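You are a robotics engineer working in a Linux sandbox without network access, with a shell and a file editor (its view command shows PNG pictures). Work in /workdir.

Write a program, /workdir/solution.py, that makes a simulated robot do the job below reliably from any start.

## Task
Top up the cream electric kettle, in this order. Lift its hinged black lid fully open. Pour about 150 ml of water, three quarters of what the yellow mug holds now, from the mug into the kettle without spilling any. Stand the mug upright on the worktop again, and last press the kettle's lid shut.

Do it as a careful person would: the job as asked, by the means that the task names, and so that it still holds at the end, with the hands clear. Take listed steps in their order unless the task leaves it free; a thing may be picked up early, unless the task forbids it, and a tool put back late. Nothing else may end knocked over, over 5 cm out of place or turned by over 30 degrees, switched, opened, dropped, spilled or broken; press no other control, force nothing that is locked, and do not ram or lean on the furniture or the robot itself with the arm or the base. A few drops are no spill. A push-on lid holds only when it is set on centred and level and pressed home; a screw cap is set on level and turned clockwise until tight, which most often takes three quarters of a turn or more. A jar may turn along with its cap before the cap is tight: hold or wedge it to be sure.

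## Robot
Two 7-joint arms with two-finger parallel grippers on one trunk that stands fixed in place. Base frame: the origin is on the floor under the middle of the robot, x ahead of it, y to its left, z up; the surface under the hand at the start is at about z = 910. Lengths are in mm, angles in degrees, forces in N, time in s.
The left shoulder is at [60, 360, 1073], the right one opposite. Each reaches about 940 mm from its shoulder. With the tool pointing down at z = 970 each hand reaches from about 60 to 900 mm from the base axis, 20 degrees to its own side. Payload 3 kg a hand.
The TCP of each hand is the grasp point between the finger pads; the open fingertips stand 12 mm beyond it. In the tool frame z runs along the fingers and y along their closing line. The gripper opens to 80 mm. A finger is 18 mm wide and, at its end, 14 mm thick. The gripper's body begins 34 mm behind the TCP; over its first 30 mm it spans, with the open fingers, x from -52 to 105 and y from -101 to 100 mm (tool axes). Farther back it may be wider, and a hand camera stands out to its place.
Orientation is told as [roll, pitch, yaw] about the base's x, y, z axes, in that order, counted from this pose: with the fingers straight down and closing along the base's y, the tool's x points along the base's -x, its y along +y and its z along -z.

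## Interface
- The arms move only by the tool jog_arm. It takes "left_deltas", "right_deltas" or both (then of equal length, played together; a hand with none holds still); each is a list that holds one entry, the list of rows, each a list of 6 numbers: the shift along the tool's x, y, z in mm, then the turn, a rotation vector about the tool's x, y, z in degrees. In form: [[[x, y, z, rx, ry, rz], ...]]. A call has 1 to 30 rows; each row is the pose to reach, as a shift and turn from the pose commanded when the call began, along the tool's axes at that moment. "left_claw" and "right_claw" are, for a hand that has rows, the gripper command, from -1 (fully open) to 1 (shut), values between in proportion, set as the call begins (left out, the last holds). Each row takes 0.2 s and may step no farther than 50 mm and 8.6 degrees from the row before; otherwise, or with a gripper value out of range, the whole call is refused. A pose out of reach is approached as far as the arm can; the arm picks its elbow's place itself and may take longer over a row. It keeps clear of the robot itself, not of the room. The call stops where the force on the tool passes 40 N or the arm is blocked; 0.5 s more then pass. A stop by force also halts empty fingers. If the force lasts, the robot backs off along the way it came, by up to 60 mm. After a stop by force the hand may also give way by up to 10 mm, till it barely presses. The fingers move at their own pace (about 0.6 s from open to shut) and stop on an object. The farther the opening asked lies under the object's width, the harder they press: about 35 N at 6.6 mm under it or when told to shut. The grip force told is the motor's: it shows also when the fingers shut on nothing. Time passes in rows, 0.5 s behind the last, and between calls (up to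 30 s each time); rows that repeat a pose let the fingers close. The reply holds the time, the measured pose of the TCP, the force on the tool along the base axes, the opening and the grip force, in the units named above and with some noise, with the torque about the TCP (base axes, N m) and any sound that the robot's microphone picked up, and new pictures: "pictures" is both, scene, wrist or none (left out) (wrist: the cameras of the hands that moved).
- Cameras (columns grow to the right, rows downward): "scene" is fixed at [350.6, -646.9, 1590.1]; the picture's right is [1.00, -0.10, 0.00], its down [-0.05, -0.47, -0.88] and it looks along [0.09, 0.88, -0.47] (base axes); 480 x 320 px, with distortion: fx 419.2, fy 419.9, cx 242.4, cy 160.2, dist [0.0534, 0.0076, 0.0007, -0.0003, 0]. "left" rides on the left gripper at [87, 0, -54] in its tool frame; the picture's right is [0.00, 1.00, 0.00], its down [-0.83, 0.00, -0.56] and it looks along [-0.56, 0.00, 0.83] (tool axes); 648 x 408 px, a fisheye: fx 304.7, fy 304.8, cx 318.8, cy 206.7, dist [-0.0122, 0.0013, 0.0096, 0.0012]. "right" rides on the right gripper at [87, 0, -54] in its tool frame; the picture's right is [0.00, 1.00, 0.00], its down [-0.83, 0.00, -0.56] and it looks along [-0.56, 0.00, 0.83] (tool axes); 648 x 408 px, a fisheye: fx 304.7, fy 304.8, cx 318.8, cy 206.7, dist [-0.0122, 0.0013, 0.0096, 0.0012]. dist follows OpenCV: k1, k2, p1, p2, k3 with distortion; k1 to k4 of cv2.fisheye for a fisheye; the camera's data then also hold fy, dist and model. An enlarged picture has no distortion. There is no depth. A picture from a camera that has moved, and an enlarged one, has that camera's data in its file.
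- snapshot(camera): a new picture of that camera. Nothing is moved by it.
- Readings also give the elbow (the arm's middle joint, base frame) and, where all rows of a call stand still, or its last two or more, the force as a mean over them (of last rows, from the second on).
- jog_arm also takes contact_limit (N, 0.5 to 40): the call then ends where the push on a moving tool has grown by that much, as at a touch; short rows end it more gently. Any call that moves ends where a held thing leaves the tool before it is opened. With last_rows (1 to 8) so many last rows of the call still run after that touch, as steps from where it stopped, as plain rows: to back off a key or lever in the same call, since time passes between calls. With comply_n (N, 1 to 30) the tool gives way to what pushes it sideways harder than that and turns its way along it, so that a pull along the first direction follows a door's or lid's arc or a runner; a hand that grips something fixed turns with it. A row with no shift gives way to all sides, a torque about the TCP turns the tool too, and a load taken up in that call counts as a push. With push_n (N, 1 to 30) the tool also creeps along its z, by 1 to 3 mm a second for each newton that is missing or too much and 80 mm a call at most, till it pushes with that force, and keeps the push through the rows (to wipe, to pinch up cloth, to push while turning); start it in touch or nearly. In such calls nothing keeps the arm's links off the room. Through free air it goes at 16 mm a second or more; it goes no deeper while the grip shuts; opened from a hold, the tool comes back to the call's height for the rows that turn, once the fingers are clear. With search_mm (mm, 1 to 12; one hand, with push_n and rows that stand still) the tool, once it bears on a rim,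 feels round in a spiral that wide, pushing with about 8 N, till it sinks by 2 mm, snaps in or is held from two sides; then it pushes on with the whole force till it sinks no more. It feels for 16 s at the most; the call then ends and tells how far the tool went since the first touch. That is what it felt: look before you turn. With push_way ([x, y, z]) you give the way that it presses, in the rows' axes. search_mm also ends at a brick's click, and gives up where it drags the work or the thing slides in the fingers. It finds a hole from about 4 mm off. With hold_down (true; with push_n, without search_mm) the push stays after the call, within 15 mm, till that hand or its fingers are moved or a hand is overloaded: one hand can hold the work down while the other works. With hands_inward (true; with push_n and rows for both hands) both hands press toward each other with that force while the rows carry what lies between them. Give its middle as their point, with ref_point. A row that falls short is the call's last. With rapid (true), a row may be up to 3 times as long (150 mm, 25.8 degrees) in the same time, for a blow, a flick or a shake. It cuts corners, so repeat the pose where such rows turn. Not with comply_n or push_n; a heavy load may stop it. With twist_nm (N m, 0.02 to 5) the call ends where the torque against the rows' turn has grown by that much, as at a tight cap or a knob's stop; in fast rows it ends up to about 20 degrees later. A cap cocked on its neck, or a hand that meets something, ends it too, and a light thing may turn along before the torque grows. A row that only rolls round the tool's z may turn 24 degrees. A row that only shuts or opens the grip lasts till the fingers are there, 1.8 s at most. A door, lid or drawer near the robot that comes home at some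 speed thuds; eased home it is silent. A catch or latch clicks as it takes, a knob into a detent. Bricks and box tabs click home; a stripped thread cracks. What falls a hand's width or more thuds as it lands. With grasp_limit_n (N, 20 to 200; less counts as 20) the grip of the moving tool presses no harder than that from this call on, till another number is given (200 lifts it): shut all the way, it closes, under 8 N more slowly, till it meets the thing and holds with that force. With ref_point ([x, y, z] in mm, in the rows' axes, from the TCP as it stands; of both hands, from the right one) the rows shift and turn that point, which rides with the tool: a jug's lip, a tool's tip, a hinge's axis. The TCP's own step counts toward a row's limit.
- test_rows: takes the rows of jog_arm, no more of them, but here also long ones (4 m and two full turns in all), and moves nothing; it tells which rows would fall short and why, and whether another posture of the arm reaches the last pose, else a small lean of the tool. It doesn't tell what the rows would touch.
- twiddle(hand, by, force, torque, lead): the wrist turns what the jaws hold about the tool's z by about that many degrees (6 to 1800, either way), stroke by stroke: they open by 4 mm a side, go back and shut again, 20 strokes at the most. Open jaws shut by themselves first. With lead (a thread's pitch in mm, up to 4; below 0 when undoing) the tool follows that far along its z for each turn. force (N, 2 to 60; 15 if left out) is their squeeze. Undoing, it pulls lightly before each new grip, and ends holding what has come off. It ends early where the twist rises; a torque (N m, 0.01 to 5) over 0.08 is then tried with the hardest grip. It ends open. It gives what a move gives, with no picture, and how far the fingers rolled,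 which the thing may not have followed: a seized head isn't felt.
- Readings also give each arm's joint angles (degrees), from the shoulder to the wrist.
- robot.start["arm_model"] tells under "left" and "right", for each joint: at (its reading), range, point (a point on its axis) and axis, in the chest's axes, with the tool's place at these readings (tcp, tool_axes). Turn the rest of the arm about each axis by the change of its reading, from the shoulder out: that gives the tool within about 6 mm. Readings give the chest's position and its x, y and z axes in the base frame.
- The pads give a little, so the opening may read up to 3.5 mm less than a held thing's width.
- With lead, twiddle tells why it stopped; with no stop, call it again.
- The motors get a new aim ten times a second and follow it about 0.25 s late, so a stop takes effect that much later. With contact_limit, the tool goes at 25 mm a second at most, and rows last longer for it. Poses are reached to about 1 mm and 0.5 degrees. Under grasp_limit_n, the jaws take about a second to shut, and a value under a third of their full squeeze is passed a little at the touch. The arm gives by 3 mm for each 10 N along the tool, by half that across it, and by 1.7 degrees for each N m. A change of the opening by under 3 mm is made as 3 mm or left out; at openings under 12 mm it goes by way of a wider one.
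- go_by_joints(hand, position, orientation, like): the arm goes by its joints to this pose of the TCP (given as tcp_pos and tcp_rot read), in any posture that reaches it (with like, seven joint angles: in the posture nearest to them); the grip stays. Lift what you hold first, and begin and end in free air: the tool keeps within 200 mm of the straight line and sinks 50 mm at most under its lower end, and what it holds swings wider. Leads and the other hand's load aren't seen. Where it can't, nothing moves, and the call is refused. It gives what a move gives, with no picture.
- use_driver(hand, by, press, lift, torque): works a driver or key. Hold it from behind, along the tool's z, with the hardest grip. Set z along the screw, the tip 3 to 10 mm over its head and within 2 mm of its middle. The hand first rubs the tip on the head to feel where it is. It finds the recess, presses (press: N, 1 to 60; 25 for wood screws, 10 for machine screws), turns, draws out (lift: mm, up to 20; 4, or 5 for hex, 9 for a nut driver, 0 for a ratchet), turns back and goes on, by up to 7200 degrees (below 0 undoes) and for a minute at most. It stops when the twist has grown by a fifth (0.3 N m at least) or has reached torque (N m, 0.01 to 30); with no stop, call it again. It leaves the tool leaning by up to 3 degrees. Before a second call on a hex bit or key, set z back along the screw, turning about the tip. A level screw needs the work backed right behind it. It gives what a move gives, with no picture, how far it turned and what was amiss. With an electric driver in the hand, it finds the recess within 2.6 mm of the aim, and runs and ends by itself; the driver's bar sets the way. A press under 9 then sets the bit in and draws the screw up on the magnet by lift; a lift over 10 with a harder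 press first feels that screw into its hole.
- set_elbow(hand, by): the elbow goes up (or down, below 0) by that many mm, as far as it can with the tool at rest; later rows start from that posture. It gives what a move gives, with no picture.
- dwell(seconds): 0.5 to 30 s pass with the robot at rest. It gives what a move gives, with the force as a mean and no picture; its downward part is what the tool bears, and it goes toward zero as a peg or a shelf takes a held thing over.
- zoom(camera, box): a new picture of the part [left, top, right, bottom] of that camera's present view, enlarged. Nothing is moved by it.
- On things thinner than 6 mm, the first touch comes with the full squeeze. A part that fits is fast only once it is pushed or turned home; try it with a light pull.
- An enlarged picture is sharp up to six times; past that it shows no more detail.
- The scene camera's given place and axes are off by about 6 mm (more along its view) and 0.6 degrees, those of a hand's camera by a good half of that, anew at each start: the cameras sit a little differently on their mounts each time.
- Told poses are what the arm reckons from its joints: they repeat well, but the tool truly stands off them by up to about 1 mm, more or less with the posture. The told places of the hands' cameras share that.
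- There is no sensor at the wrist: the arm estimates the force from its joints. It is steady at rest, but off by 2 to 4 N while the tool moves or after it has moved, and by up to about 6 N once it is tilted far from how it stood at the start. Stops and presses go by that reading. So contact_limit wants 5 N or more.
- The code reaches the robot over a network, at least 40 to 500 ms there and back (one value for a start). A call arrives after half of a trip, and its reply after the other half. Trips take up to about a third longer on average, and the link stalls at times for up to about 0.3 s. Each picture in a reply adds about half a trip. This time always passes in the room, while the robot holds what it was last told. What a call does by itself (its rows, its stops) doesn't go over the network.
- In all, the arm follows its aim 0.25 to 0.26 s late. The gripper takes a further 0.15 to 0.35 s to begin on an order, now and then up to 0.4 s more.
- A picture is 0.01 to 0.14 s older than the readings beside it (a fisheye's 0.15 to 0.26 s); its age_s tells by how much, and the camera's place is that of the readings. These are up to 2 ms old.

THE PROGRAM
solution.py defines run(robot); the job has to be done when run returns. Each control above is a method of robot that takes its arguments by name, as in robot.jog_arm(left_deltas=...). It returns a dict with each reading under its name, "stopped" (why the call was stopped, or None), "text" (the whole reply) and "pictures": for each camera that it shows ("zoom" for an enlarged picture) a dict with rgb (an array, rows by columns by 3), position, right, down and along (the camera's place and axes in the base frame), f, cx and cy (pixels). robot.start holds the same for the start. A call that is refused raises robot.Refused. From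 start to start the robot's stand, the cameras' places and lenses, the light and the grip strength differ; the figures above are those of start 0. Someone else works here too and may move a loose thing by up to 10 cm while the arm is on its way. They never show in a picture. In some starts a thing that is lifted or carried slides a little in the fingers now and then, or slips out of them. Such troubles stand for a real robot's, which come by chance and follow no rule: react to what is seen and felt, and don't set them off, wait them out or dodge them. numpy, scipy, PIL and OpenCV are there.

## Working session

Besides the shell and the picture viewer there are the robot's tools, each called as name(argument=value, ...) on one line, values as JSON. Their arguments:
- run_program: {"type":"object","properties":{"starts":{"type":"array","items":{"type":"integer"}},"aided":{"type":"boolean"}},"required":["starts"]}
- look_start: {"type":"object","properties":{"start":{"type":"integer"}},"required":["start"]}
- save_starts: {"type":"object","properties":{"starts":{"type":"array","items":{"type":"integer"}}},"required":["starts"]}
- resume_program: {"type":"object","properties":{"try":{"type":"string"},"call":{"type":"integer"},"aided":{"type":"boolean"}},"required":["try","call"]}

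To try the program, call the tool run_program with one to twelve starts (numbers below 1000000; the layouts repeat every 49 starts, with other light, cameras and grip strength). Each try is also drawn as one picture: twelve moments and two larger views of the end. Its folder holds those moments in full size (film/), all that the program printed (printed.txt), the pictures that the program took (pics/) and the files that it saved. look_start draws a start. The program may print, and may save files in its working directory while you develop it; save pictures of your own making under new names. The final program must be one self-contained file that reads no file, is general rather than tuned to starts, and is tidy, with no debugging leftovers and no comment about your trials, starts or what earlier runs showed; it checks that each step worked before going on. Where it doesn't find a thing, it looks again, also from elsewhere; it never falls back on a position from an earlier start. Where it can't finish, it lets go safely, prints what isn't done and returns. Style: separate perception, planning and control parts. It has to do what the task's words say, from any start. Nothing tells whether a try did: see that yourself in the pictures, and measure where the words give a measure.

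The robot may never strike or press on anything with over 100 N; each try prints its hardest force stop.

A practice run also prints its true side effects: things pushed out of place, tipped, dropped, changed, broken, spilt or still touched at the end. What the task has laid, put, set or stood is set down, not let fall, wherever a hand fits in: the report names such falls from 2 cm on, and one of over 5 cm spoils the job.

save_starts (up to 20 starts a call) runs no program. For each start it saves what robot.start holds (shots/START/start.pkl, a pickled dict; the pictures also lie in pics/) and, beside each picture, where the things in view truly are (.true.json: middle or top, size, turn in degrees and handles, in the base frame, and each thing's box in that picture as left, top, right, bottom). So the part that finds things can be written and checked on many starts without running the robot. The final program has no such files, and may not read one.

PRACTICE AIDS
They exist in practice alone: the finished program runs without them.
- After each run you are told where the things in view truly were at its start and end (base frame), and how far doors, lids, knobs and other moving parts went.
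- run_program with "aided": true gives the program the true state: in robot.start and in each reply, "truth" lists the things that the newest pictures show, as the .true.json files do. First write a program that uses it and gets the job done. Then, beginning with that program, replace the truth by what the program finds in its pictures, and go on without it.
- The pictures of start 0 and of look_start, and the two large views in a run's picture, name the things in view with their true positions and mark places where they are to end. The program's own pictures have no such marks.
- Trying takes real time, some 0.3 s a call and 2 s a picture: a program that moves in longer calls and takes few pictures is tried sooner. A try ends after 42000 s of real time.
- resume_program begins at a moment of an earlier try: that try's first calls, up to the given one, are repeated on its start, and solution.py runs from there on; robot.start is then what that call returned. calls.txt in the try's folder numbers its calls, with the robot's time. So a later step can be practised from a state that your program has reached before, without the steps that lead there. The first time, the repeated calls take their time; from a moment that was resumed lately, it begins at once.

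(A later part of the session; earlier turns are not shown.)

```bash
cd /workdir; cat src/g_job.py
```

```text
# ======================================================================================
# The job
# ======================================================================================

class Job:
    """The steps of the job, and what is known of the kettle and the mug."""

    def __init__(self, robot):
        self.left, self.right = Arm(robot, "left"), Arm(robot, "right")
        views = [self.left.view(), self.right.view(calibrate=True)]
        self.kettle_place, self.kettle, self.kettle_confirmed = find_kettle(views), None, False
        self.rim, self.heading = find_mug(views), 0.0
        self.hold, self.hold_seen = None, False
        self.home_joints = None
        self.fill = self.water = None
        self.spilt = 0.0

    def get_ready(self):
        """Parks the left hand, and turns the right one so that its camera is on top when it points ahead."""
        self.left.go(Pose(np.array([280.0, self.left.aim.p[1], LEFT_PARK.p[2]]), LEFT_PARK.R))
        self.left.go(LEFT_PARK, claw=SHUT)
        for pose in RIGHT_TURN:
            self.right.go(pose, swing=8.0)

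    # ---- looking ----

    def guesses(self, known, find):
        """Where a thing may be: where it was last seen, then where it shows from other places."""
        if known is not None:
            yield known
        for lookout in LOOKOUTS:
            self.right.go(self.right.aim.shifted(max(lookout.p[2] - self.right.aim.p[2], 0.0) * UP))
            self.right.go(lookout)
            view = self.right.look()
            guess = find([view, self.left.look()])
            guess = find([view]) if guess is None else guess
            if guess is not None:
                yield guess

    def locate_kettle(self):
        """Measures the kettle from above; returns how far its lid is open."""
        for guess in self.guesses(self.kettle_place, find_kettle):
            for _ in range(3):
                self.right.go(kettle_view(guess), claw=OPEN)
                view = self.right.look(calibrate=True)
                kettle = measure_kettle(view, guess)
                if kettle is None or abs(kettle.yaw) > KETTLE_YAW_RANGE:
                    break
                moved, guess = np.linalg.norm(kettle.p - guess), kettle.p
                if moved < 25.0:
                    self.kettle_place, self.kettle = guess, kettle
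                    return lid_angle(view, kettle)
        raise Failed("the kettle isn't to be seen standing so that the hands get at it")

    def locate_mug(self):
        """Measures the standing mug from above; returns where its handle points."""
        for guess in self.guesses(self.rim, find_mug):
            for _ in range(3):
                self.right.go(mug_view(guess, self.heading), claw=OPEN)
                view = self.right.look(calibrate=True)
                rim = see_mug(view)
                if rim is None:
                    break
                moved, guess = np.linalg.norm(rim - guess), rim
                handle = handle_azimuth(view, rim)
                if moved < 20.0 and handle is not None:
                    self.rim = rim
                    return handle
        raise Failed("no upright mug is to be found")

    def see_hold(self, view):
        """Measures how the mug sits in the fingers; False if it doesn't show there."""
        mug = measure_held_mug(view, self.right.pose @ (MUG_HOLD if self.hold is None else self.hold))
        self.hold_seen = mug is not None
        if self.hold_seen:
            self.hold = self.right.pose.inverse() @ mug
        return self.hold_seen

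    def holds_well(self):
        return self.hold_seen and hold_is_sound(self.hold)

    def gauge(self):
        """The water in the held mug, once it has settled; None if it doesn't show."""
        view = self.right.look()
        return water_volume(view, self.right.pose @ self.hold) if self.see_hold(view) else None

    # ---- the lid ----

    def take_knob(self, angle):
        self.right.feel([knob_grip(self.kettle, angle)], 10.0)
        self.right.grip(SHUT)
        return self.right.holds(Kettle.KNOB_WIDTH)

    def leave_knob(self):
        self.right.grip(AJAR)
        self.right.go(self.right.aim.backed(70.0), step=15.0)

    def swing_lid(self, angles):
        arrived = self.right.follow([knob_grip(self.kettle, angle) for angle in angles])
        return arrived and self.right.holds(Kettle.KNOB_WIDTH)

    def steady_kettle(self, force):
        press = handle_press(self.kettle)
        self.left.go_by_joints(press.shifted(self.kettle.R @ [0.0, 60.0, 70.0]), LEFT_REACHING)
        self.left.go(press.shifted(20.0 * UP), step=15.0)
        if not self.left.feel([press.shifted(-10.0 * UP)], 6.0):
            self.left.press_down(force)

    def free_kettle(self):
        self.left.follow(straight(self.left.aim, self.left.aim.shifted(self.kettle.R @ [0.0, 10.0, 40.0]), 10.0, 2.0))
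        self.left.go(self.left.aim.shifted(self.kettle.R @ [0.0, 55.0, 30.0]))
        self.left.go_by_joints(LEFT_PARK, LEFT_PARKED)

    def unlatch_lid(self, force):
        """Pulls the lid off its catch while the other hand keeps the kettle down; True with the knob in hand."""
        self.right.go(knob_grip(self.kettle, 0.0).backed(85.0), claw=AJAR)
        kettle = measure_kettle(self.right.look(), self.kettle.p)
        if kettle is None or max(kettle.gap(self.kettle)) > 10.0:
            return False
        self.kettle = kettle
        self.steady_kettle(force)
        unlatched = self.take_knob(0.0) and self.swing_lid(np.arange(1.0, 15.1, 1.0))
        if not unlatched:
            self.leave_knob()
        self.free_kettle()
        return unlatched

    def reach_knob(self, angle):
        """Takes the knob of a lid that is off its catch."""
        self.right.go(kettle_front(self.kettle), claw=AJAR)
        self.right.go(knob_grip(self.kettle, angle).backed(70.0))
        if self.take_knob(angle):
            return True
        self.leave_knob()
        self.right.go(kettle_front(self.kettle))
        return False

    def open_lid(self):
        angle = self.locate_kettle()
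        for force in (20.0, 25.0, 30.0, 30.0):
            if angle >= LID_OPEN:
                break
            if self.unlatch_lid(force) if angle < LID_DOWN else self.reach_knob(angle):
                self.swing_lid([*np.arange(max(angle, 15.0) + 4.0, Kettle.OPEN, 4.0), Kettle.OPEN + 1.0])
                self.leave_knob()
                self.right.go(kettle_front(self.kettle))
            angle = self.locate_kettle()
        if angle < LID_OPEN:
            raise Failed("the lid doesn't open")

    def shut_lid(self):
        angle = self.locate_kettle()
        for force in (20.0, 30.0, 38.0):
            angle = Kettle.OPEN if angle >= LID_OPEN else angle
            clicked = False
            if self.reach_knob(angle):
                if angle < LID_DOWN or self.swing_lid([*np.arange(angle - 4.0, 8.0, -4.0), 7.0]):
                    self.right.feel([knob_grip(self.kettle, -force / 5.0)], force)
                    clicked = "click" in self.right.reply["text"]
                self.leave_knob()
            angle = self.locate_kettle()
            if clicked and angle < LID_DOWN:
                return
        raise Failed("the lid wasn't heard to latch")

    # ---- the mug ----

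    def take_mug(self, handle):
        """Grips the standing mug; False if it has to be looked for afresh."""
        heading = grip_heading(handle)
        if heading is None:
            raise Failed("the mug's handle is in the way of the fingers or of the water")
        self.heading = heading
        self.right.go(mug_standoff(self.rim, heading))
        rim = see_mug(self.right.look())
        if rim is None or np.linalg.norm(rim - self.rim) > 6.0:
            self.rim = self.rim if rim is None else rim
            self.right.go(self.right.aim.shifted(70.0 * UP))
            return False
        across = bearing(heading + 90.0)
        self.rim = self.rim + across * (across @ (rim - self.rim))
        grip = mug_grip(self.rim, heading)
        self.right.feel([grip.backed(30.0), grip], 8.0, pictures="wrist")
        if self.see_hold(self.right.view()) and abs(self.hold.p[2] - MUG_HOLD.p[2]) < 7.0:
            self.right.grip(SHUT)
            gauged = self.gauge()
            if self.right.holds(Mug.WIDTH):
                self.rim = self.right.pose(self.hold.p)
                self.note_fill(gauged)
                return True
        self.leave_mug()
        return False

    def note_fill(self, gauged):
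        """Notes what the mug holds at first, or what it has lost since it was last in hand."""
        if self.fill is None:
            self.fill = self.water = likely_fill(gauged)
        elif gauged is not None and gauged < self.water - TOLERANCE:
            lost = self.water - gauged
            self.fill, self.water, self.spilt = self.fill - lost, gauged, self.spilt + lost

    def note_rest(self):
        """Notes what a pour has left in the mug."""
        gauged = self.gauge()
        self.water = self.water if gauged is None else gauged

    def leave_mug(self):
        self.hold = None
        self.right.grip(OPEN)
        self.right.go(self.right.aim.backed(30.0), step=8.0)
        self.right.go(self.right.aim.backed(45.0).shifted(20.0 * UP), step=15.0)

    def carry(self, poses, **options):
        """Takes the mug through poses of its own."""
        arrived = self.right.follow([pose @ self.hold.inverse() for pose in poses], **options)
        if not self.right.holds(Mug.WIDTH):
            raise Failed("the mug slipped out of the fingers")
        if not arrived:
            raise Failed(f"the mug didn't get where it should: {self.right.reply['stopped'] or 'out of reach'}")

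    def carry_to(self, goal, step=36.0):
        """A smooth straight move of the mug; returns the view at its end, by which the hold is checked."""
        self.carry(straight(self.right.aim @ self.hold, goal, step, 7.0, eased=True), pictures="wrist")
        view = self.right.view()
        self.see_hold(view)
        return view

    def swing_elbow(self, joints):
        """Changes the right arm's posture, in two legs so that the mug stays upright and in its place."""
        for posture in ((self.right.reading("joint angles") + joints) / 2.0, joints):
            self.right.go_by_joints(self.right.aim, posture)

    def swing_elbow_back(self):
        if self.home_joints is not None:
            self.swing_elbow(self.home_joints)
            self.home_joints = None

    def poured_enough(self):
        return self.fill is not None and self.water <= amount_to_leave(self.fill) + TOLERANCE

    def tip_mug(self):
        """One pour, if the mug still sits well at the brink; False if the kettle isn't under it."""
        self.carry([pouring_pose(self.kettle, tilt) for tilt in LEAD_IN[1:]], pictures="wrist")
        view = self.right.view()
        kettle_stayed = self.kettle_confirmed or lid_in_place(view, self.kettle)
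        if kettle_stayed and self.see_hold(view) and self.holds_well():
            left = amount_to_leave(self.fill)
            self.carry([pouring_pose(self.kettle, tilt) for tilt in pour_tilts(tilt_leaving(left))])
            self.water = left
        self.carry([pouring_pose(self.kettle, tilt) for tilt in LEAD_IN[-2::-1]])
        self.note_rest()
        return kettle_stayed

    def pour_from_hand(self):
        """Lifts the full mug gently and pours; False if the kettle isn't as it was last seen."""
        view = self.carry_to(Pose.level(self.rim + LIFT * UP, self.heading), step=6.5)
        if not (self.kettle_confirmed or kettle_in_place(view, self.kettle)):
            return False
        if self.holds_well():
            self.carry_to(waiting_pose(self.kettle))
            self.home_joints = self.right.reading("joint angles")
            self.swing_elbow(ELBOW_OUT)
            self.carry_to(pouring_pose(self.kettle, 0.0))
            for _ in range(2):
                if not self.poured_enough() and self.holds_well() and not self.tip_mug():
                    return False
        return True

    def stand_mug(self):
        """Sets the mug down where it was taken from, and lets go."""
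        if self.home_joints is not None:
            self.carry_to(waiting_pose(self.kettle))
            self.swing_elbow_back()
        if np.linalg.norm((self.right.aim(self.hold.p) - self.rim)[:2]) > 20.0:
            self.carry_to(Pose.level(self.rim + LIFT * UP, self.heading))
        self.carry_to(Pose.level(self.rim + 35.0 * UP, self.heading))
        for depth in (2.0, 12.0):
            if not self.right.feel([Pose.level(self.rim - depth * UP, self.heading) @ self.hold.inverse()], 7.0):
                break
        self.leave_mug()

    def recheck_kettle(self):
        """Measures the kettle anew, and opens it again if need be; that outweighs a glimpse past the mug."""
        before = self.kettle
        self.right.go(mug_view(self.rim, self.heading))
        self.open_lid()
        self.kettle_confirmed = max(before.gap(self.kettle)) < 5.0

    def pour(self):
        for _ in range(5):
            handle = self.locate_mug()
            if self.poured_enough():
                self.right.go(kettle_front(self.kettle))
                return
            if self.take_mug(handle):
                kettle_stayed = self.pour_from_hand()
                self.stand_mug()
                if not kettle_stayed:
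                    self.recheck_kettle()
        raise Failed("the mug couldn't be held well enough to pour")

    # ---- after a failed step ----

    def break_off_pour(self):
        """Turns the mug upright over the kettle."""
        for tilt in (60.0, BRINK, 0.0):
            if (self.right.aim @ self.hold).tilt > tilt + 15.0:
                self.carry_to(pouring_pose(self.kettle, tilt))
        self.note_rest()

    def clear_right_hand(self):
        if self.hold is not None and self.right.holds(Mug.WIDTH):
            if self.home_joints is not None:
                self.break_off_pour()
            self.stand_mug()
        else:
            self.hold = None
            self.right.grip(AJAR if self.right.holds(Kettle.KNOB_WIDTH) else OPEN)
            self.right.feel([self.right.aim.backed(70.0).shifted(20.0 * UP)], 15.0)
        if self.home_joints is not None:
            self.right.go(waiting_pose(self.kettle) @ MUG_HOLD.inverse())
            self.swing_elbow_back()
        if self.kettle is not None:
            self.right.go(kettle_front(self.kettle))

    def clear_left_hand(self):
        if self.kettle is not None and self.left.aim.gap(LEFT_PARK)[0] > 30.0:
            self.free_kettle()
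```

View /workdir/runs/020_start33/film/03_49s.png

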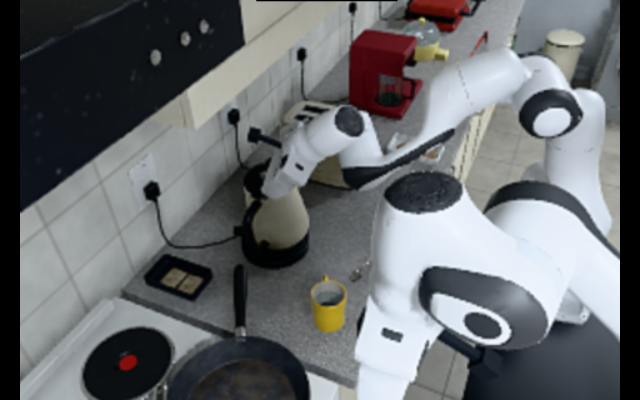

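```bash
cd /workdir; cat src/f_arm.py; ls runs/020_start33 runs/020_start33/pics runs/020_start33/film; cat dev/spy.py; cat dev/build.sh; grep -n "def knob_grip" -A14 src/e_plan.py; grep -n "def handle_press" -A10 src/e_plan.py; grep -n "class Kettle" -A40 src/b_model.py
```

```text
# ======================================================================================
# Control
# ======================================================================================

OPEN, AJAR, SHUT = -1.0, -0.1, 1.0


class Failed(Exception):
    """A step that can't be done."""


class Arm:
    """One arm, with its gripper and its camera."""

    def __init__(self, robot, hand):
        self.robot, self.hand, self.reply = robot, hand, robot.start
        self.aim = Pose(self.reading("tcp_pos"), told_axes(self.reading("tcp_rot")))
        self.mounts = []

    @property
    def pose(self):
        """The measured pose; at a pitch of 90 degrees roll and yaw are ill-defined, and the aim's axes stand in."""
        angles = self.reading("tcp_rot")
        return Pose(self.reading("tcp_pos"), self.aim.R if abs(angles[1]) > 89.95 else told_axes(angles))

    def reading(self, name):
        return np.array(self.reply[f"{self.hand}_{name}"], float)

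    def holds(self, width):
        return abs(self.reading("grip_width") - width) < 5.0 and self.reading("grip_force") > 8.0

    def follow(self, poses, claw=None, **options):
        """Runs through poses, one a row; False if the arm was stopped or fell short."""
        if claw is not None:
            options[f"{self.hand}_claw"] = claw
        for first in range(0, len(poses), 30):
            batch = poses[first:first + 30]
            steps = [self.aim.inverse() @ pose for pose in batch]
            rows = [[*map(float, step.p), *map(float, turn_vector(step.R))] for step in steps]
            self.reply = self.robot.jog_arm(**{f"{self.hand}_deltas": [rows]}, **options)
            self.aim = batch[-1]
            distance, angle = self.pose.gap(self.aim)
            if self.reply["stopped"] or distance > 12.0 or angle > 5.0:
                self.aim = self.pose
                return False
        return True

    def go(self, goal, step=30.0, swing=6.0, eased=False, **options):
        """A straight move through free air."""
        if not self.follow(straight(self.aim, goal, step, swing, eased), **options):
            raise Failed(f"the {self.hand} hand didn't get where it should: {self.reply['stopped'] or 'out of reach'}")

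    def feel(self, goals, limit, **options):
        """Slow straight moves that end at a touch; True if they got to the last goal."""
        legs = [straight(start, goal, 5.0, 2.0) for start, goal in zip([self.aim, *goals], goals)]
        return self.follow(sum(legs, []), contact_limit=limit, **options)

    def grip(self, claw, **options):
        self.follow([self.aim] * 5, claw, **options)

    def press_down(self, force):
        """Leans on what is under the hand till the hand is moved again."""
        self.follow([self.aim] * 5, push_n=force, push_way=(-self.aim.R[2]).tolist(), hold_down=True)
        self.aim = self.pose

    def go_by_joints(self, goal, joints):
        """A move through free air that ends in the posture nearest to given joints."""
        self.reply = self.robot.go_by_joints(hand=self.hand, position=goal.p.tolist(),
                                             orientation=told_angles(goal.R), like=joints.tolist())
        self.aim = self.pose
        if self.reply["stopped"] or self.aim.gap(goal)[0] > 12.0:
            raise Failed(f"the {self.hand} arm didn't get into its posture: {self.reply['stopped'] or 'out of reach'}")

    def look(self, calibrate=False):
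        """A view from where the hand has come to rest."""
        self.follow([self.aim], pictures="wrist")
        self.aim = self.pose
        return self.view(calibrate)

    def view(self, calibrate=False):
        """The view in the last reply; with empty fingers in it, it also shows how the camera is mounted."""
        picture = self.reply["pictures"][self.hand]
        mount = camera_mount(picture, self.pose, float(self.reading("grip_width"))) if calibrate else None
        if mount is not None:
            self.mounts.append(mount)
        if not self.mounts:
            return View(picture)
        mount = np.median(self.mounts, axis=0)
        return View(picture, self.pose(mount[:3]), mount[3])


runs/020_start33:
calls.txt
film
film.png
pics
printed.txt
solution.py

runs/020_start33/film:
00_0s.png
01_18s.png
02_31s.png
03_49s.png
04_60s.png
05_83s.png
06_96s.png
07_115s.png
08_136s.png
09_164s.png
10_183s.png
11_215s.png

runs/020_start33/pics:
000_left.json
000_left.png
000_right.json
000_right.png
000_scene.json
000_scene.png
008_right.json
008_right.png
011_right.json
011_right.png
034_right.json
034_right.png
036_right.json
036_right.png
059_right.json
059_right.png
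062_right.json
062_right.png
064_right.json
064_right.png
065_right.json
065_right.png
068_right.json
068_right.png
069_right.json
069_right.png
071_right.json
071_right.png
074_right.json
074_right.png
076_right.json
076_right.png
080_right.json
080_right.png
081_right.json
081_right.png
085_right.json
085_right.png
086_right.json
086_right.png
094_right.json
094_right.png
098_right.json
098_right.png
110_right.json
110_right.png


# ---------------- development wrapper ----------------
import time as _time
_real_run = run
_log = open('log.txt', 'w', buffering=1)


def _p(*a):
    print(*a, file=_log)


class _Spy:
    def __init__(s, robot):
        s._r = robot; s.start = robot.start; s.Refused = robot.Refused; s.n = 0; s.seen = {}
        s.truth(robot.start)
    def truth(s, r):
        for t in r.get('truth', []):
            if t['name'] in ('mug', 'kettle', 'kettle lid'):
                d = {k: t[k] for k in ('centre', 'yaw', 'tilt', 'now') if k in t}
                if s.seen.get(t['name']) != d: _p('      TRUE', t['name'], d)
                s.seen[t['name']] = d
    def __getattr__(s, name):
        def call(**kw):
            r = getattr(s._r, name)(**kw); s.n += 1
            h = kw.get('hand') or ('left' if 'left_deltas' in kw else 'right')
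            opts = {k: v for k, v in kw.items() if not k.endswith('deltas') and k not in ('hand', 'push_way', 'position', 'orientation', 'like')}
            rows = len(kw[h + '_deltas'][0]) if h + '_deltas' in kw else name
            _p(f"#{s.n} t={r['t']} [{rows}] {h} p={r[h+'_tcp_pos']} r={r[h+'_tcp_rot']} F={r[h+'_wrist_force']} w={r[h+'_grip_width']} g={r[h+'_grip_force']} q={[round(x) for x in r[h+'_joint angles']]} {opts or ''} {'STOP '+str(r['stopped']) if r['stopped'] else ''}")
            extra = [l for l in r['text'].split('\n') if l and not l.startswith(('t:', 'left_', 'right_', 'chest', 'pictures')) and 'joints allow' not in l]
            if extra: _p('      ', extra)
            s.truth(r)
            return r
        return call


def _show(x):
    if isinstance(x, Pose): return f"Pose({np.round(x.p, 1)}, {np.round(turn_vector(x.R), 1)})"
    try:
        return np.round(x, 1)
    except Exception:
        return x


def _trace(name):
    f = globals()[name]
    def g(*a, **k):
        t = _time.process_time(); x = f(*a, **k); _p('      >', name, [b for b in a if isinstance(b, bool)] or '', _show(x), f'{_time.process_time()-t:.2f}s'); return x
    globals()[name] = g


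for _n in ('find_kettle', 'find_mug', 'measure_kettle', 'lid_angle', 'measure_mug', 'handle_azimuth', 'measure_held_mug', 'water_volume', 'camera_mount', 'kettle_in_place', 'lid_in_place', 'tilt_leaving'):
    _trace(_n)


def run(robot):
    t = _time.time()
    try:
        _real_run(_Spy(robot))
    except Exception as e:
        import traceback; _p(traceback.format_exc()); print('CRASH', repr(e))
    finally:
        print('WALL', round(_time.time() - t))
#!/bin/sh
# build.sh [spy]
cd /workdir; cat src/*.py > solution.py; [ "$1" = spy ] && cat dev/spy.py >> solution.py; python3 -c "import ast;ast.parse(open('solution.py').read())" && wc -l solution.py
60:def knob_grip(kettle, angle):
61-    return kettle @ Kettle.swing(angle) @ Pose(Kettle.KNOB, tool_axes(10.0, 40.0))
62-
63-
64-def handle_press(kettle):
65-    """The left hand with its shut fingertips on top of the kettle's handle, camera underneath."""
66-    axes = tool_axes(-90.0, 35.0) @ turn([0.0, 0.0, 180.0])
67-    return kettle @ Pose(Kettle.HANDLE_TOP - axes @ [9.0, 0.0, 12.0], axes)
68-
69-
70-def mug_view(rim, heading):
71-    return Pose(rim - 45.0 * bearing(heading) + 80.0 * UP, tool_axes(heading, 35.0))
72-
73-
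74-def mug_grip(rim, heading):
64:def handle_press(kettle):
65-    """The left hand with its shut fingertips on top of the kettle's handle, camera underneath."""
66-    axes = tool_axes(-90.0, 35.0) @ turn([0.0, 0.0, 180.0])
67-    return kettle @ Pose(Kettle.HANDLE_TOP - axes @ [9.0, 0.0, 12.0], axes)
68-
69-
70-def mug_view(rim, heading):
71-    return Pose(rim - 45.0 * bearing(heading) + 80.0 * UP, tool_axes(heading, 35.0))
72-
73-
74-def mug_grip(rim, heading):
8:class Kettle:
9-    """The kettle about the middle of its rim; the spout points along -y and the handle along +y."""
10-    HEIGHT = 212.0
11-    HINGE = np.array([0.0, 62.0, 3.0])
12-    KNOB = np.array([0.0, -13.0, 26.0])
13-    KNOB_WIDTH = 23.0
14-    HANDLE_TOP = np.array([0.0, 86.0, -10.0])
15-    HANDLE = np.array([[0, 85, -20], [0, 105, -24], [0, 120, -50], [0, 120, -85], [0, 120, -120]], float)
16-    OPEN = 82.0
17-
18-    @staticmethod
19-    def swing(angle):
20-        """The lid's movement from shut to an angle."""
21-        return Pose.about(Kettle.HINGE, [-angle, 0.0, 0.0])
22-
23-    @staticmethod
24-    def lid_edge():
25-        return [arc(58.8, 5.0, -40.0, 68.0), arc(58.8, 5.0, 112.0, 220.0)]
26-
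27-    @staticmethod
28-    def mouth(start, end, step=4.0):
29-        """The rim's inner edge between two angles from the spout."""
30-        off = np.linspace(start, end, int((end - start) / step) + 1)
31-        spout = [75.3, 73.5, 69.6, 64.7, 60.0, 57.3, 56.2, 55.4]
32-        radius = np.interp(np.abs(wrap(off)), 5.0 * np.arange(len(spout)), spout)
33-        return radius[:, None] * bearing(off - 90.0)
34-
35-    @staticmethod
36-    def outline(shut):
37-        """Edges seen from above, dark on the inside."""
38-        flanks = [Kettle.mouth(-31.0, -7.0, 1.5), Kettle.mouth(7.0, 31.0, 1.5)]
39-        rest = Kettle.lid_edge() if shut else [Kettle.mouth(31.0, 150.0), Kettle.mouth(210.0, 329.0)]
40-        return edges(*flanks, *rest)
41-
42-    @staticmethod
43-    def radius(depth):
44-        return 59.0 + 0.113 * depth
45-
46-
47-class Mug:
48-    """The mug about the middle of its rim, z along its axis."""
```

```bash
cd /workdir; dev/build.sh spy
```

```text
1123 solution.py
```

run_program(starts=[33,32], aided=true)

```text
start 33: the program ran to its end; ended at 168 s after 64 calls; force stops 0; side effects: none; picture: runs/021_start33/film.png
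truly, at the start (base frame, mm): kettle lid middle [719.0, -85.0, 1125.0], turned to -0.0 degrees (shut 0.0, open 82.0); mug middle [499.0, 64.0, 956.0], turned -60.0 degrees; kettle middle [720.0, -57.0, 1024.0], turned 90.0 degrees; cooker side unit worktop top [688.0, -1200.0, 910.0], turned -90.0 degrees; cooker hood high fan button middle [536.0, 305.0, 1683.0], slid to -0.0 (shut 0.0, open 2.0); cooker hood low fan button middle [536.0, 340.0, 1683.0], slid to -0.0 (shut 0.0, open 2.0); cooker hood light button middle [536.0, 390.0, 1683.0], slid to -0.0 (shut 0.0, open 2.0)
truly, at the end (base frame, mm): kettle lid middle [721.0, -85.0, 1125.0], turned to -0.0 degrees (shut 0.0, open 82.0); mug middle [502.0, 63.0, 956.0], turned -61.0 degrees; kettle middle [721.0, -57.0, 1024.0], turned 91.0 degrees; kettle base middle [720.0, -88.0, 921.0], turned 90.0 degrees; teaspoon middle [470.0, -110.0, 917.0], turned 80.0 degrees; kettle switch middle [817.0, -30.0, 948.0], turned to 0.0 degrees (shut 0.0, open 14.0); kettle base socket switch middle [991.0, 30.0, 1163.0], turned to 10.0 degrees (shut -10.0, open 10.0); kettle base plug middle [994.0, 30.0, 1100.0], turned -90.0 degrees; toaster lever middle [701.0, -450.0, 1036.0], slid to -0.0 (shut 0.0, open 76.0)
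truly, parts that move: kettle lid turns from 0 (shut) to 82 (open) degrees: -0 at the start, -0 to 81.8 on the way, -0 at the end; cooker hood high fan button slides from 0 (shut) to 2 (open) mm: -0 at the start, -0 to -0 on the way, -0 at the end; cooker hood low fan button slides from 0 (shut) to 2 (open) mm: -0 at the start, -0 to -0 on the way, -0 at the end; cooker hood light button slides from 0 (shut) to 2 (open) mm: -0 at the start, -0 to -0 on the way, -0 at the end; kettle switch turns from 0 (shut) to 14 (open) degrees: 0 at the start, 0 to 0 on the way, 0 at the end; kettle base socket switch turns from -10 (shut) to 10 (open) degrees: 10 at the start, 10 to 10 on the way, 10 at the end; toaster lever slides from 0 (shut) to 76 (open) mm: -0 at the start, -0 to -0 on the way, -0 at the end; toaster socket switch turns from -10 (shut) to 10 (open) degrees: 10 at the start, 10 to 10 on the way, 10 at the end
Done: about 149 ml of the mug's 200 ml poured, and the lid latched.
WALL 700

start 32: the program ran to its end; ended at 149 s after 64 calls; force stops 0; side effects: none; picture: runs/021_start32/film.png
truly, at the start (base frame, mm): kettle lid middle [669.0, -85.0, 1125.0], turned to -0.0 degrees (shut 0.0, open 82.0); mug middle [449.0, 64.0, 956.0], turned -60.0 degrees; kettle middle [670.0, -57.0, 1024.0], turned 90.0 degrees; cooker side unit worktop top [638.0, -1200.0, 910.0], turned -90.0 degrees
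truly, at the end (base frame, mm): kettle lid middle [670.0, -84.0, 1125.0], turned to -0.0 degrees (shut 0.0, open 82.0); mug middle [452.0, 64.0, 956.0], turned -59.0 degrees; kettle middle [670.0, -56.0, 1024.0], turned 91.0 degrees; cooker side unit worktop top [638.0, -1200.0, 910.0], turned -90.0 degrees; kettle base middle [670.0, -88.0, 921.0], turned 90.0 degrees; teaspoon middle [420.0, -110.0, 917.0], turned 80.0 degrees; kettle switch middle [766.0, -31.0, 948.0], turned to 0.0 degrees (shut 0.0, open 14.0); kettle base socket switch middle [941.0, 30.0, 1163.0], turned to 10.0 degrees (shut -10.0, open 10.0); toaster lever middle [651.0, -450.0, 1036.0], slid to -0.0 (shut 0.0, open 76.0); kettle base plug middle [944.0, 30.0, 1100.0], turned -90.0 degrees
truly, parts that move: kettle lid turns from 0 (shut) to 82 (open) degrees: -0 at the start, -0 to 81.9 on the way, -0 at the end; kettle switch turns from 0 (shut) to 14 (open) degrees: 0 at the start, 0 to 0 on the way, 0 at the end; kettle base socket switch turns from -10 (shut) to 10 (open) degrees: 10 at the start, 10 to 10 on the way, 10 at the end; toaster lever slides from 0 (shut) to 76 (open) mm: -0 at the start, -0 to -0 on the way, -0 at the end; toaster socket switch turns from -10 (shut) to 10 (open) degrees: 10 at the start, 10 to 10 on the way, 10 at the end; toaster cancel button slides from 0 (shut) to 2 (open) mm: -0 at the start, -0 to -0 on the way, -0 at the end; cooker oven dial turns from 0 (shut) to 260 (open) degrees: 0 at the start, 0 to 0 on the way, 0 at the end; cooker front right knob turns from 180 (shut) to 0 (open) degrees: 180 at the start, 180 to 180 on the way, 180 at the end
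Done: about 150 ml of the mug's 200 ml poured, and the lid latched.
WALL 647
```

```bash
cd /workdir; cp dev/candidate1.py solution.py; sed -n 1,200p runs/021_start33/log.txt | cut -c1-260 | sed -n 18,60p; echo; grep -n -A3 "^#1[3-9]" runs/021_start32/log.txt | cut -c1-230 | head -50
```

```text
      > measure_kettle  Pose([ 720.4  -88.  1122. ], [0.  0.  0.8]) 0.42s
#9 t=25.2 [go_by_joints] left p=[717.9, 62.4, 1196.4] r=[-0.2, -55.2, -89.1] F=[1.2, 0.5, -1.5] w=0.0 g=31.7 q=[145, -38, -112, 86, 20, 55, -78]  
#10 t=27.3 [6] left p=[719.2, 3.5, 1145.5] r=[0.4, -55.0, -89.5] F=[0.4, 2.7, 1.4] w=0.0 g=31.4 q=[153, -43, -115, 87, 16, 47, -77]  
#11 t=29.2 [6] left p=[719.1, 3.2, 1131.2] r=[0.4, -55.0, -89.6] F=[0.3, 1.1, 1.5] w=0.0 g=31.1 q=[153, -43, -116, 88, 17, 46, -78] {'contact_limit': 6.0} STOP stopped in row 5 (left hand): the force on the tool changed by as much as was asked; the commanded p
       ["stopped in row 5 (left hand): the force on the tool changed by as much as was asked; the commanded pose now lies on the row's line, as far along as the tool got"]
#12 t=31.2 [5] left p=[719.2, 3.1, 1131.0] r=[1.2, -55.4, -90.1] F=[-0.9, 0.9, 20.5] w=0.0 g=31.8 q=[153, -43, -116, 89, 17, 45, -79] {'push_n': 20.0, 'hold_down': True} 
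#13 t=35.7 [18] right p=[720.0, -101.0, 1148.5] r=[-0.3, 50.0, -169.5] F=[-3.1, -2.7, -1.9] w=43.9 g=0.0 q=[35, 10, -17, 114, -31, 8, -142] {'contact_limit': 10.0} 
#14 t=38.1 [5] right p=[719.7, -100.9, 1148.9] r=[-0.4, 50.1, -169.6] F=[-2.8, -4.7, 0.4] w=22.7 g=40.9 q=[35, 10, -17, 114, -31, 8, -142] {'right_claw': 1.0} 
      TRUE kettle lid {'centre': [720.0, -85.0, 1125.0], 'now': 0.0}
#15 t=42.1 [15] right p=[720.1, -92.9, 1166.8] r=[21.4, 45.4, -153.5] F=[-0.7, -2.6, -2.5] w=22.7 g=41.2 q=[40, 10, -19, 108, -44, 23, -140]  
      TRUE kettle lid {'centre': [720.0, -83.0, 1138.0], 'now': 13.4}
#16 t=44.0 [5] left p=[719.4, 12.5, 1161.2] r=[0.5, -55.0, -89.6] F=[1.1, 2.4, -3.5] w=0.0 g=32.1 q=[151, -42, -114, 87, 16, 49, -76]  
      TRUE kettle lid {'centre': [720.0, -83.0, 1138.0], 'now': 13.6}
#17 t=45.4 [3] left p=[719.3, 67.0, 1192.1] r=[0.4, -55.0, -89.6] F=[-0.5, 0.3, -0.5] w=0.0 g=31.5 q=[144, -38, -112, 87, 19, 55, -78]  
      TRUE kettle lid {'centre': [720.0, -83.0, 1138.0], 'now': 13.5}
#18 t=50.1 [go_by_joints] left p=[250.3, 400.0, 1329.5] r=[-0.1, 0.0, 0.1] F=[0.3, 0.7, 1.0] w=0.0 g=31.7 q=[19, -59, -11, 124, -10, 114, 9]  
#19 t=54.6 [17] right p=[719.4, -12.7, 1202.0] r=[77.7, -1.2, -128.6] F=[-2.0, -2.5, -0.2] w=22.7 g=40.8 q=[55, 28, -18, 82, -74, 72, -165]  
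      TRUE kettle lid {'centre': [719.0, -36.0, 1182.0], 'now': 81.4}
      TRUE kettle {'centre': [720.0, -57.0, 1024.0], 'yaw': 91.0, 'tilt': 0}
#20 t=56.9 [5] right p=[719.1, -12.0, 1202.2] r=[78.0, -0.9, -128.6] F=[-3.3, -1.0, 0.2] w=43.6 g=0.1 q=[55, 28, -18, 82, -74, 72, -165] {'right_claw': -0.1} 
      TRUE kettle lid {'centre': [719.0, -35.0, 1182.0], 'now': 81.8}
#21 t=58.8 [5] right p=[666.5, 30.6, 1216.4] r=[78.0, -0.9, -128.6] F=[-3.6, -0.3, -0.7] w=43.6 g=0.0 q=[60, 26, -16, 83, -74, 79, -165]  
#22 t=62.8 [15] right p=[564.6, -29.9, 1236.8] r=[0.0, 49.8, 175.8] F=[-1.6, -1.4, -1.9] w=43.6 g=0.0 q=[58, -11, -18, 119, -55, 45, -105]  
#23 t=64.3 [3] right p=[594.9, -86.4, 1257.0] r=[0.3, 48.1, -179.8] F=[-3.0, -0.4, -2.1] w=79.6 g=0.1 q=[56, -14, -24, 120, -49, 39, -119] {'right_claw': -1.0} 
#24 t=65.3 [1] right p=[595.0, -87.3, 1256.9] r=[0.1, 48.1, 180.0] F=[-2.9, -1.0, -1.0] w=79.6 g=0.0 q=[56, -14, -24, 120, -49, 39, -119] {'pictures': 'wrist'} 
      > camera_mount  [ 88.7   1.8 -57.9  -0. ] 0.19s
      > measure_kettle  Pose([ 720.7  -87.8 1122. ], [0.  0.  1.4]) 0.43s
      > lid_angle  80.0 0.01s
#25 t=69.1 [10] right p=[442.3, 79.9, 1082.9] r=[-0.2, 54.9, 179.8] F=[-1.6, -2.8, -2.3] w=79.6 g=0.0 q=[60, -2, -3, 130, -74, 46, -70] {'right_claw': -1.0} 
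#26 t=70.2 [1] right p=[442.5, 80.3, 1082.8] r=[-0.1, 54.8, 179.9] F=[-1.6, -2.6, -1.9] w=79.6 g=0.0 q=[60, -2, -3, 130, -74, 46, -70] {'pictures': 'wrist'} 
      > camera_mount  [ 88.9   2.  -57.7  -0.2] 0.16s
      > find_mug  [ 492.    80.  1002.5] 0.23s
      > measure_mug  [ 490.5   80.2 1002.5] 0.03s
      > handle_azimuth  -62.0 0.00s
#27 t=73.0 [6] right p=[411.7, 86.0, 987.0] r=[-102.1, 89.9, 74.0] F=[-2.0, -2.4, -1.8] w=79.6 g=0.0 q=[72, 17, 0, 132, -103, 82, -30]  
#28 t=74.1 [1] right p=[411.9, 85.6, 986.6] r=[-35.1, 90.0, 141.0] F=[-1.6, -2.6, -1.6] w=79.6 g=0.0 q=[72, 17, 0, 132, -103, 82, -30] {'pictures': 'wrist'} 
      > find_mug  [ 492.    80.  1002.5] 0.20s
      > measure_mug  [ 490.1   80.1 1002.5] 0.03s
#29 t=78.7 [16] right p=[486.3, 80.7, 967.5] r=[-40.9, 90.0, 135.3] F=[-4.8, -2.4, -1.0] w=79.6 g=0.0 q=[66, 23, -4, 126, -110, 77, -28] {'contact_limit': 8.0, 'pictures': 'wrist'} 
      TRUE mug {'centre': [501.0, 64.0, 956.0], 'yaw': -60.0, 'tilt': 0}
      > measure_held_mug  Pose([ 491.    80.  1002.7], [ 0.1  0.4 -4. ]) 0.11s
#30 t=81.1 [5] right p=[486.4, 80.3, 967.6] r=[-38.7, 90.0, 137.3] F=[-2.8, -2.7, -1.3] w=77.8 g=40.9 q=[66, 23, -4, 126, -110, 77, -28] {'right_claw': 1.0} 
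#31 t=82.2 [1] right p=[486.4, 80.3, 967.6] r=[-55.2, 90.0, 120.8] F=[-2.6, -2.4, -1.3] w=77.8 g=40.8 q=[66, 23, -4, 126, -110, 77, -28] {'pictures': 'wrist'} 

24:#13 t=31.4 [18] right p=[669.6, -101.0, 1148.0] r=[-0.2, 50.3, -169.3] F=[-0.6, -3.0, 2.8] w=44.0 g=0.0 q=[53, 3, -34, 122, -44, 8, -130] {'contact_limit': 10.0} 
25:#14 t=33.5 [5] right p=[669.5, -100.5, 1148.6] r=[-0.2, 50.1, -169.4] F=[2.8, -2.9, 6.6] w=22.8 g=44.0 q=[53, 3, -33, 122, -43, 8, -131] {'right_claw': 1.0} 
26:#15 t=37.1 [15] right p=[670.1, -93.2, 1166.1] r=[21.6, 45.2, -153.2] F=[1.0, -4.9, -0.8] w=22.8 g=44.1 q=[55, 2, -31, 116, -51, 24, -133]  
27-      TRUE kettle lid {'centre': [670.0, -83.0, 1138.0], 'now': 13.4}
28:#16 t=38.8 [5] left p=[668.2, 12.4, 1163.6] r=[0.1, -55.0, -89.1] F=[1.0, 1.3, 0.8] w=0.0 g=31.3 q=[141, -36, -105, 100, 20, 43, -77]  
29:#17 t=40.1 [3] left p=[668.0, 66.6, 1194.0] r=[0.2, -55.0, -89.2] F=[-0.5, 2.3, 1.1] w=0.0 g=31.0 q=[131, -34, -100, 100, 22, 50, -79]  
30:#18 t=44.1 [go_by_joints] left p=[250.2, 400.2, 1330.3] r=[0.1, 0.1, 0.1] F=[1.9, 0.5, 0.8] w=0.0 g=30.6 q=[19, -59, -11, 124, -10, 114, 9]  
31:#19 t=48.2 [17] right p=[668.4, -12.5, 1201.9] r=[77.6, -1.3, -128.7] F=[-2.9, -4.5, -0.5] w=22.4 g=44.3 q=[68, 22, -28, 92, -72, 73, -162]  
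32-      TRUE kettle lid {'centre': [669.0, -36.0, 1182.0], 'now': 81.4}
33-      TRUE kettle {'centre': [669.0, -57.0, 1024.0], 'yaw': 90.0, 'tilt': 0}
34-#20 t=50.3 [5] right p=[668.3, -11.4, 1202.3] r=[77.9, -0.8, -128.7] F=[-0.9, -1.7, 3.0] w=43.6 g=0.1 q=[68, 22, -28, 92, -72, 73, -162] {'right_claw': -0.1} 
```

```bash
cd /workdir; cat > solution.py <<'EOF'
def run(robot):
    r = robot.start
    print(r['text'])
    for t in r.get('truth', []):
        if 'kettle' in t['name'] or t['name']=='mug': print({k: t[k] for k in ('name','centre','yaw','tilt','now') if k in t})
    r = robot.snapshot(camera='scene')
    for t in r.get('truth', []):
        if 'kettle' in t['name'] or t['name']=='mug': print({k: t[k] for k in ('name','centre','yaw','tilt','now') if k in t})
    r = robot.snapshot(camera='right')
    print(r['right_tcp_pos'], r['right_wrist_force'], r['left_wrist_force'])
EOF
```

```text
(no output)
```

resume_program(try="020_start33", call=15, aided=true)

```text
start 33: the program crashed; ended at 42 s after 2 calls; force stops 0; side effects: kettle lid is still touched; kettle is still touched; picture: runs/022_start33/film.png
truly, at the start (base frame, mm): kettle lid middle [719.0, -85.0, 1125.0], turned to -0.0 degrees (shut 0.0, open 82.0); mug middle [499.0, 64.0, 956.0], turned -60.0 degrees; kettle middle [720.0, -57.0, 1024.0], turned 90.0 degrees; cooker side unit worktop top [688.0, -1200.0, 910.0], turned -90.0 degrees; cooker hood high fan button middle [536.0, 305.0, 1683.0], slid to -0.0 (shut 0.0, open 2.0); cooker hood low fan button middle [536.0, 340.0, 1683.0], slid to -0.0 (shut 0.0, open 2.0); cooker hood light button middle [536.0, 390.0, 1683.0], slid to -0.0 (shut 0.0, open 2.0)
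truly, at the end (base frame, mm): kettle lid middle [720.0, -81.0, 1135.0], turned to 0.1 degrees (shut 0.0, open 82.0); mug middle [499.0, 64.0, 956.0], turned -60.0 degrees; kettle middle [720.0, -73.0, 1030.0], turned 90.0 degrees; cooker side unit worktop top [688.0, -1200.0, 910.0], turned -90.0 degrees; kettle switch middle [815.0, -64.0, 950.0], turned to -0.0 degrees (shut 0.0, open 14.0); kettle base middle [720.0, -88.0, 921.0], turned 90.0 degrees; kettle base plug middle [994.0, 30.0, 1100.0], turned -90.0 degrees; tea bag middle [843.0, 125.0, 918.0], turned -88.0 degrees; kettle base cord middle [926.0, 0.0, 948.0]; kettle base socket switch middle [991.0, 30.0, 1163.0], turned to 10.0 degrees (shut -10.0, open 10.0); tea bag dish middle [880.0, 120.0, 925.0], turned -90.0 degrees; tea bag middle [895.0, 124.0, 918.0], turned -93.0 degrees; teaspoon middle [470.0, -110.0, 917.0], turned 80.0 degrees; toaster socket switch middle [991.0, -350.0, 1163.0], turned to 10.0 degrees (shut -10.0, open 10.0); toaster plug middle [994.0, -350.0, 1100.0], turned -90.0 degrees; toaster lever middle [701.0, -450.0, 1036.0], slid to -0.0 (shut 0.0, open 76.0)
truly, parts that move: kettle lid turns from 0 (shut) to 82 (open) degrees: -0 at the start, -0 to 0.1 on the way, 0.1 at the end; cooker hood high fan button slides from 0 (shut) to 2 (open) mm: -0 at the start, -0 to -0 on the way, -0 at the end; cooker hood low fan button slides from 0 (shut) to 2 (open) mm: -0 at the start, -0 to -0 on the way, -0 at the end; cooker hood light button slides from 0 (shut) to 2 (open) mm: -0 at the start, -0 to -0 on the way, -0 at the end; kettle switch turns from 0 (shut) to 14 (open) degrees: 0 at the start, 0 to 0 on the way, -0 at the end; kettle base socket switch turns from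 -10 (shut) to 10 (open) degrees: 10 at the start, 10 to 10 on the way, 10 at the end; toaster lever slides from 0 (shut) to 76 (open) mm: -0 at the start, -0 to -0 on the way, -0 at the end; toaster socket switch turns from -10 (shut) to 10 (open) degrees: 10 at the start, 10 to 10 on the way, 10 at the end
t: 41.1
left_tcp_pos: [718.9, 2.9, 1125.2]
left_tcp_rot: [0.6, -55.4, -89.4]
left_wrist_force: [-0.8, 0.7, 19.6]
left_still pressing with: 20
left_torque: [0.08, 0.23, 0.01]
left_grip_width: 0.0
left_grip_force: 31.5
left_joint angles: [152.6, -43.5, -115.5, 89.2, 16.8, 44.5, -78.5]
left_elbow: [310.0, 406.0, 1278.0]
right_tcp_pos: [721.5, -92.2, 1162.8]
right_tcp_rot: [21.7, 45.0, -153.0]
right_wrist_force: [-1.2, 1.6, -17.0]
right_torque: [0.02, -0.25, -0.01]
right_grip_width: 22.7
right_grip_force: 41.0
right_joint angles: [40.5, 10.4, -19.3, 107.8, -43.7, 22.6, -140.1]
right_elbow: [178.8, -293.8, 1369.8]
right joints allow a turn about the tool's z of: [330.0, -70.0]
chest position: [-0.3, 0.1, 1072.9]
chest axes: [[1.0, 0.0, 0.0001], [0.0, 1.0, -0.0001], [-0.0001, 0.0001, 1.0]]
{'name': 'kettle lid', 'centre': [720.0, -81.0, 1134.0], 'now': 0.1}
{'name': 'mug', 'centre': [499.0, 64.0, 956.0], 'yaw': -60.0, 'tilt': 0}
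{'name': 'kettle', 'centre': [720.0, -73.0, 1030.0], 'yaw': 90.0, 'tilt': 11}
{'name': 'kettle switch', 'centre': [815.0, -64.0, 950.0], 'now': -0.0}
{'name': 'kettle base', 'centre': [720.0, -88.0, 921.0], 'yaw': 90.0, 'tilt': 0}
{'name': 'kettle base plug', 'centre': [994.0, 30.0, 1100.0], 'yaw': -90.0, 'tilt': 90}
{'name': 'kettle base cord', 'centre': [926.0, 0.0, 948.0]}
{'name': 'kettle base socket switch', 'centre': [991.0, 30.0, 1163.0], 'now': 10.0}
{'name': 'kettle lid', 'centre': [720.0, -81.0, 1135.0], 'now': 0.1}
{'name': 'mug', 'centre': [499.0, 64.0, 956.0], 'yaw': -60.0, 'tilt': 0}
{'name': 'kettle', 'centre': [720.0, -73.0, 1030.0], 'yaw': 90.0, 'tilt': 11}
{'name': 'kettle switch', 'centre': [815.0, -64.0, 950.0], 'now': -0.0}
{'name': 'kettle base', 'centre': [720.0, -88.0, 921.0], 'yaw': 90.0, 'tilt': 0}
{'name': 'kettle base plug', 'centre': [994.0, 30.0, 1100.0], 'yaw': -90.0, 'tilt': 90}
{'name': 'kettle base cord', 'centre': [926.0, 0.0, 948.0]}
{'name': 'kettle base socket switch', 'centre': [991.0, 30.0, 1163.0], 'now': 10.0}
Traceback (most recent call last):
  File "solution.py", line 10, in run
    print(r['right_tcp_pos'], r['right_wrist_force'], r['left_wrist_force'])
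          ~^^^^^^^^^^^^^^^^^
KeyError: 'right_tcp_pos'
```

resume_program(try="020_start33", call=19, aided=true)

```text
start 33: the program crashed; ended at 53 s after 2 calls; force stops 1, the hardest at 40 N; side effects: kettle lid is still touched; picture: runs/023_start33/film.png
truly, at the start (base frame, mm): kettle lid middle [719.0, -85.0, 1125.0], turned to -0.0 degrees (shut 0.0, open 82.0); mug middle [499.0, 64.0, 956.0], turned -60.0 degrees; kettle middle [720.0, -57.0, 1024.0], turned 90.0 degrees; cooker side unit worktop top [688.0, -1200.0, 910.0], turned -90.0 degrees; cooker hood high fan button middle [536.0, 305.0, 1683.0], slid to -0.0 (shut 0.0, open 2.0); cooker hood low fan button middle [536.0, 340.0, 1683.0], slid to -0.0 (shut 0.0, open 2.0); cooker hood light button middle [536.0, 390.0, 1683.0], slid to -0.0 (shut 0.0, open 2.0)
truly, at the end (base frame, mm): kettle lid middle [720.0, -79.0, 1162.0], turned to 39.4 degrees (shut 0.0, open 82.0); mug middle [499.0, 64.0, 956.0], turned -60.0 degrees; kettle middle [720.0, -63.0, 1025.0], turned 89.0 degrees; cooker side unit worktop top [688.0, -1200.0, 910.0], turned -90.0 degrees; kettle switch middle [817.0, -40.0, 949.0], turned to 0.0 degrees (shut 0.0, open 14.0); kettle base middle [720.0, -88.0, 921.0], turned 90.0 degrees; kettle base socket switch middle [991.0, 30.0, 1163.0], turned to 10.0 degrees (shut -10.0, open 10.0); kettle base plug middle [994.0, 30.0, 1100.0], turned -90.0 degrees; kettle base cord middle [926.0, 0.0, 948.0]; tea bag middle [843.0, 125.0, 918.0], turned -88.0 degrees; tea bag dish middle [880.0, 120.0, 925.0], turned -90.0 degrees; teaspoon middle [470.0, -110.0, 917.0], turned 80.0 degrees; tea bag middle [895.0, 124.0, 918.0], turned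 -93.0 degrees; toaster socket switch middle [991.0, -350.0, 1163.0], turned to 10.0 degrees (shut -10.0, open 10.0); toaster plug middle [994.0, -350.0, 1100.0], turned -90.0 degrees; toaster lever middle [701.0, -450.0, 1036.0], slid to -0.0 (shut 0.0, open 76.0)
truly, parts that move: kettle lid turns from 0 (shut) to 82 (open) degrees: -0 at the start, -0 to 39.5 on the way, 39.4 at the end; cooker hood high fan button slides from 0 (shut) to 2 (open) mm: -0 at the start, -0 to -0 on the way, -0 at the end; cooker hood low fan button slides from 0 (shut) to 2 (open) mm: -0 at the start, -0 to -0 on the way, -0 at the end; cooker hood light button slides from 0 (shut) to 2 (open) mm: -0 at the start, -0 to -0 on the way, -0 at the end; kettle switch turns from 0 (shut) to 14 (open) degrees: -0 at the start, -0 to -0 on the way, 0 at the end; kettle base socket switch turns from -10 (shut) to 10 (open) degrees: 10 at the start, 10 to 10 on the way, 10 at the end; toaster socket switch turns from -10 (shut) to 10 (open) degrees: 10 at the start, 10 to 10 on the way, 10 at the end; toaster lever slides from 0 (shut) to 76 (open) mm: -0 at the start, -0 to -0 on the way, -0 at the end
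ist_force: [0.6, 1.3, 0.2]
left_torque: [-0.26, 0.15, -0.05]
left_grip_width: 0.0
left_grip_force: 31.8
left_joint angles: [19.5, -59.1, -11.1, 123.9, -10.3, 114.4, 9.5]
left_elbow: [-150.8, 451.9, 1304.9]
right_tcp_pos: [721.1, -71.4, 1197.3]
right_tcp_rot: [49.6, 29.8, -135.7]
right_wrist_force: [-1.7, 0.0, -9.7]
right_torque: [-0.27, -0.48, 0.19]
right_grip_width: 23.0
right_grip_force: 41.0
right_joint angles: [46.4, 13.6, -18.1, 97.0, -56.8, 46.3, -147.6]
right_elbow: [183.0, -269.0, 1362.0]
right joints allow a turn about the tool's z of: [270.0, -60.0]
chest position: [0.1, 0.1, 1072.9]
chest axes: [[1.0, 0.0, -0.0003], [0.0, 1.0, 0.0], [0.0003, 0.0, 1.0]]
stops so far: 1, the hardest at 40 N
stopped in row 8 (right hand): the force on the tool passed its limit at 40 N (the readings are from after the stop); the commanded pose is now the measured one
{'name': 'kettle lid', 'centre': [720.0, -80.0, 1162.0], 'now': 39.4}
{'name': 'mug', 'centre': [499.0, 64.0, 956.0], 'yaw': -60.0, 'tilt': 0}
{'name': 'kettle', 'centre': [720.0, -63.0, 1025.0], 'yaw': 89.0, 'tilt': 1}
{'name': 'kettle switch', 'centre': [817.0, -40.0, 949.0], 'now': 0.0}
{'name': 'kettle base', 'centre': [720.0, -88.0, 921.0], 'yaw': 90.0, 'tilt': 0}
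{'name': 'kettle base socket switch', 'centre': [991.0, 30.0, 1163.0], 'now': 10.0}
{'name': 'kettle base plug', 'centre': [994.0, 30.0, 1100.0], 'yaw': -90.0, 'tilt': 90}
{'name': 'kettle base cord', 'centre': [926.0, 0.0, 948.0]}
{'name': 'kettle lid', 'centre': [720.0, -79.0, 1162.0], 'now': 39.5}
{'name': 'mug', 'centre': [499.0, 64.0, 956.0], 'yaw': -60.0, 'tilt': 0}
{'name': 'kettle', 'centre': [720.0, -63.0, 1025.0], 'yaw': 89.0, 'tilt': 1}
{'name': 'kettle switch', 'centre': [817.0, -40.0, 949.0], 'now': 0.0}
{'name': 'kettle base', 'centre': [720.0, -88.0, 921.0], 'yaw': 90.0, 'tilt': 0}
{'name': 'kettle base socket switch', 'centre': [991.0, 30.0, 1163.0], 'now': 10.0}
{'name': 'kettle base plug', 'centre': [994.0, 30.0, 1100.0], 'yaw': -90.0, 'tilt': 90}
{'name': 'kettle base cord', 'centre': [926.0, 0.0, 948.0]}
Traceback (most recent call last):
  File "solution.py", line 10, in run
    print(r['right_tcp_pos'], r['right_wrist_force'], r['left_wrist_force'])
          ~^^^^^^^^^^^^^^^^^
KeyError: 'right_tcp_pos'
```

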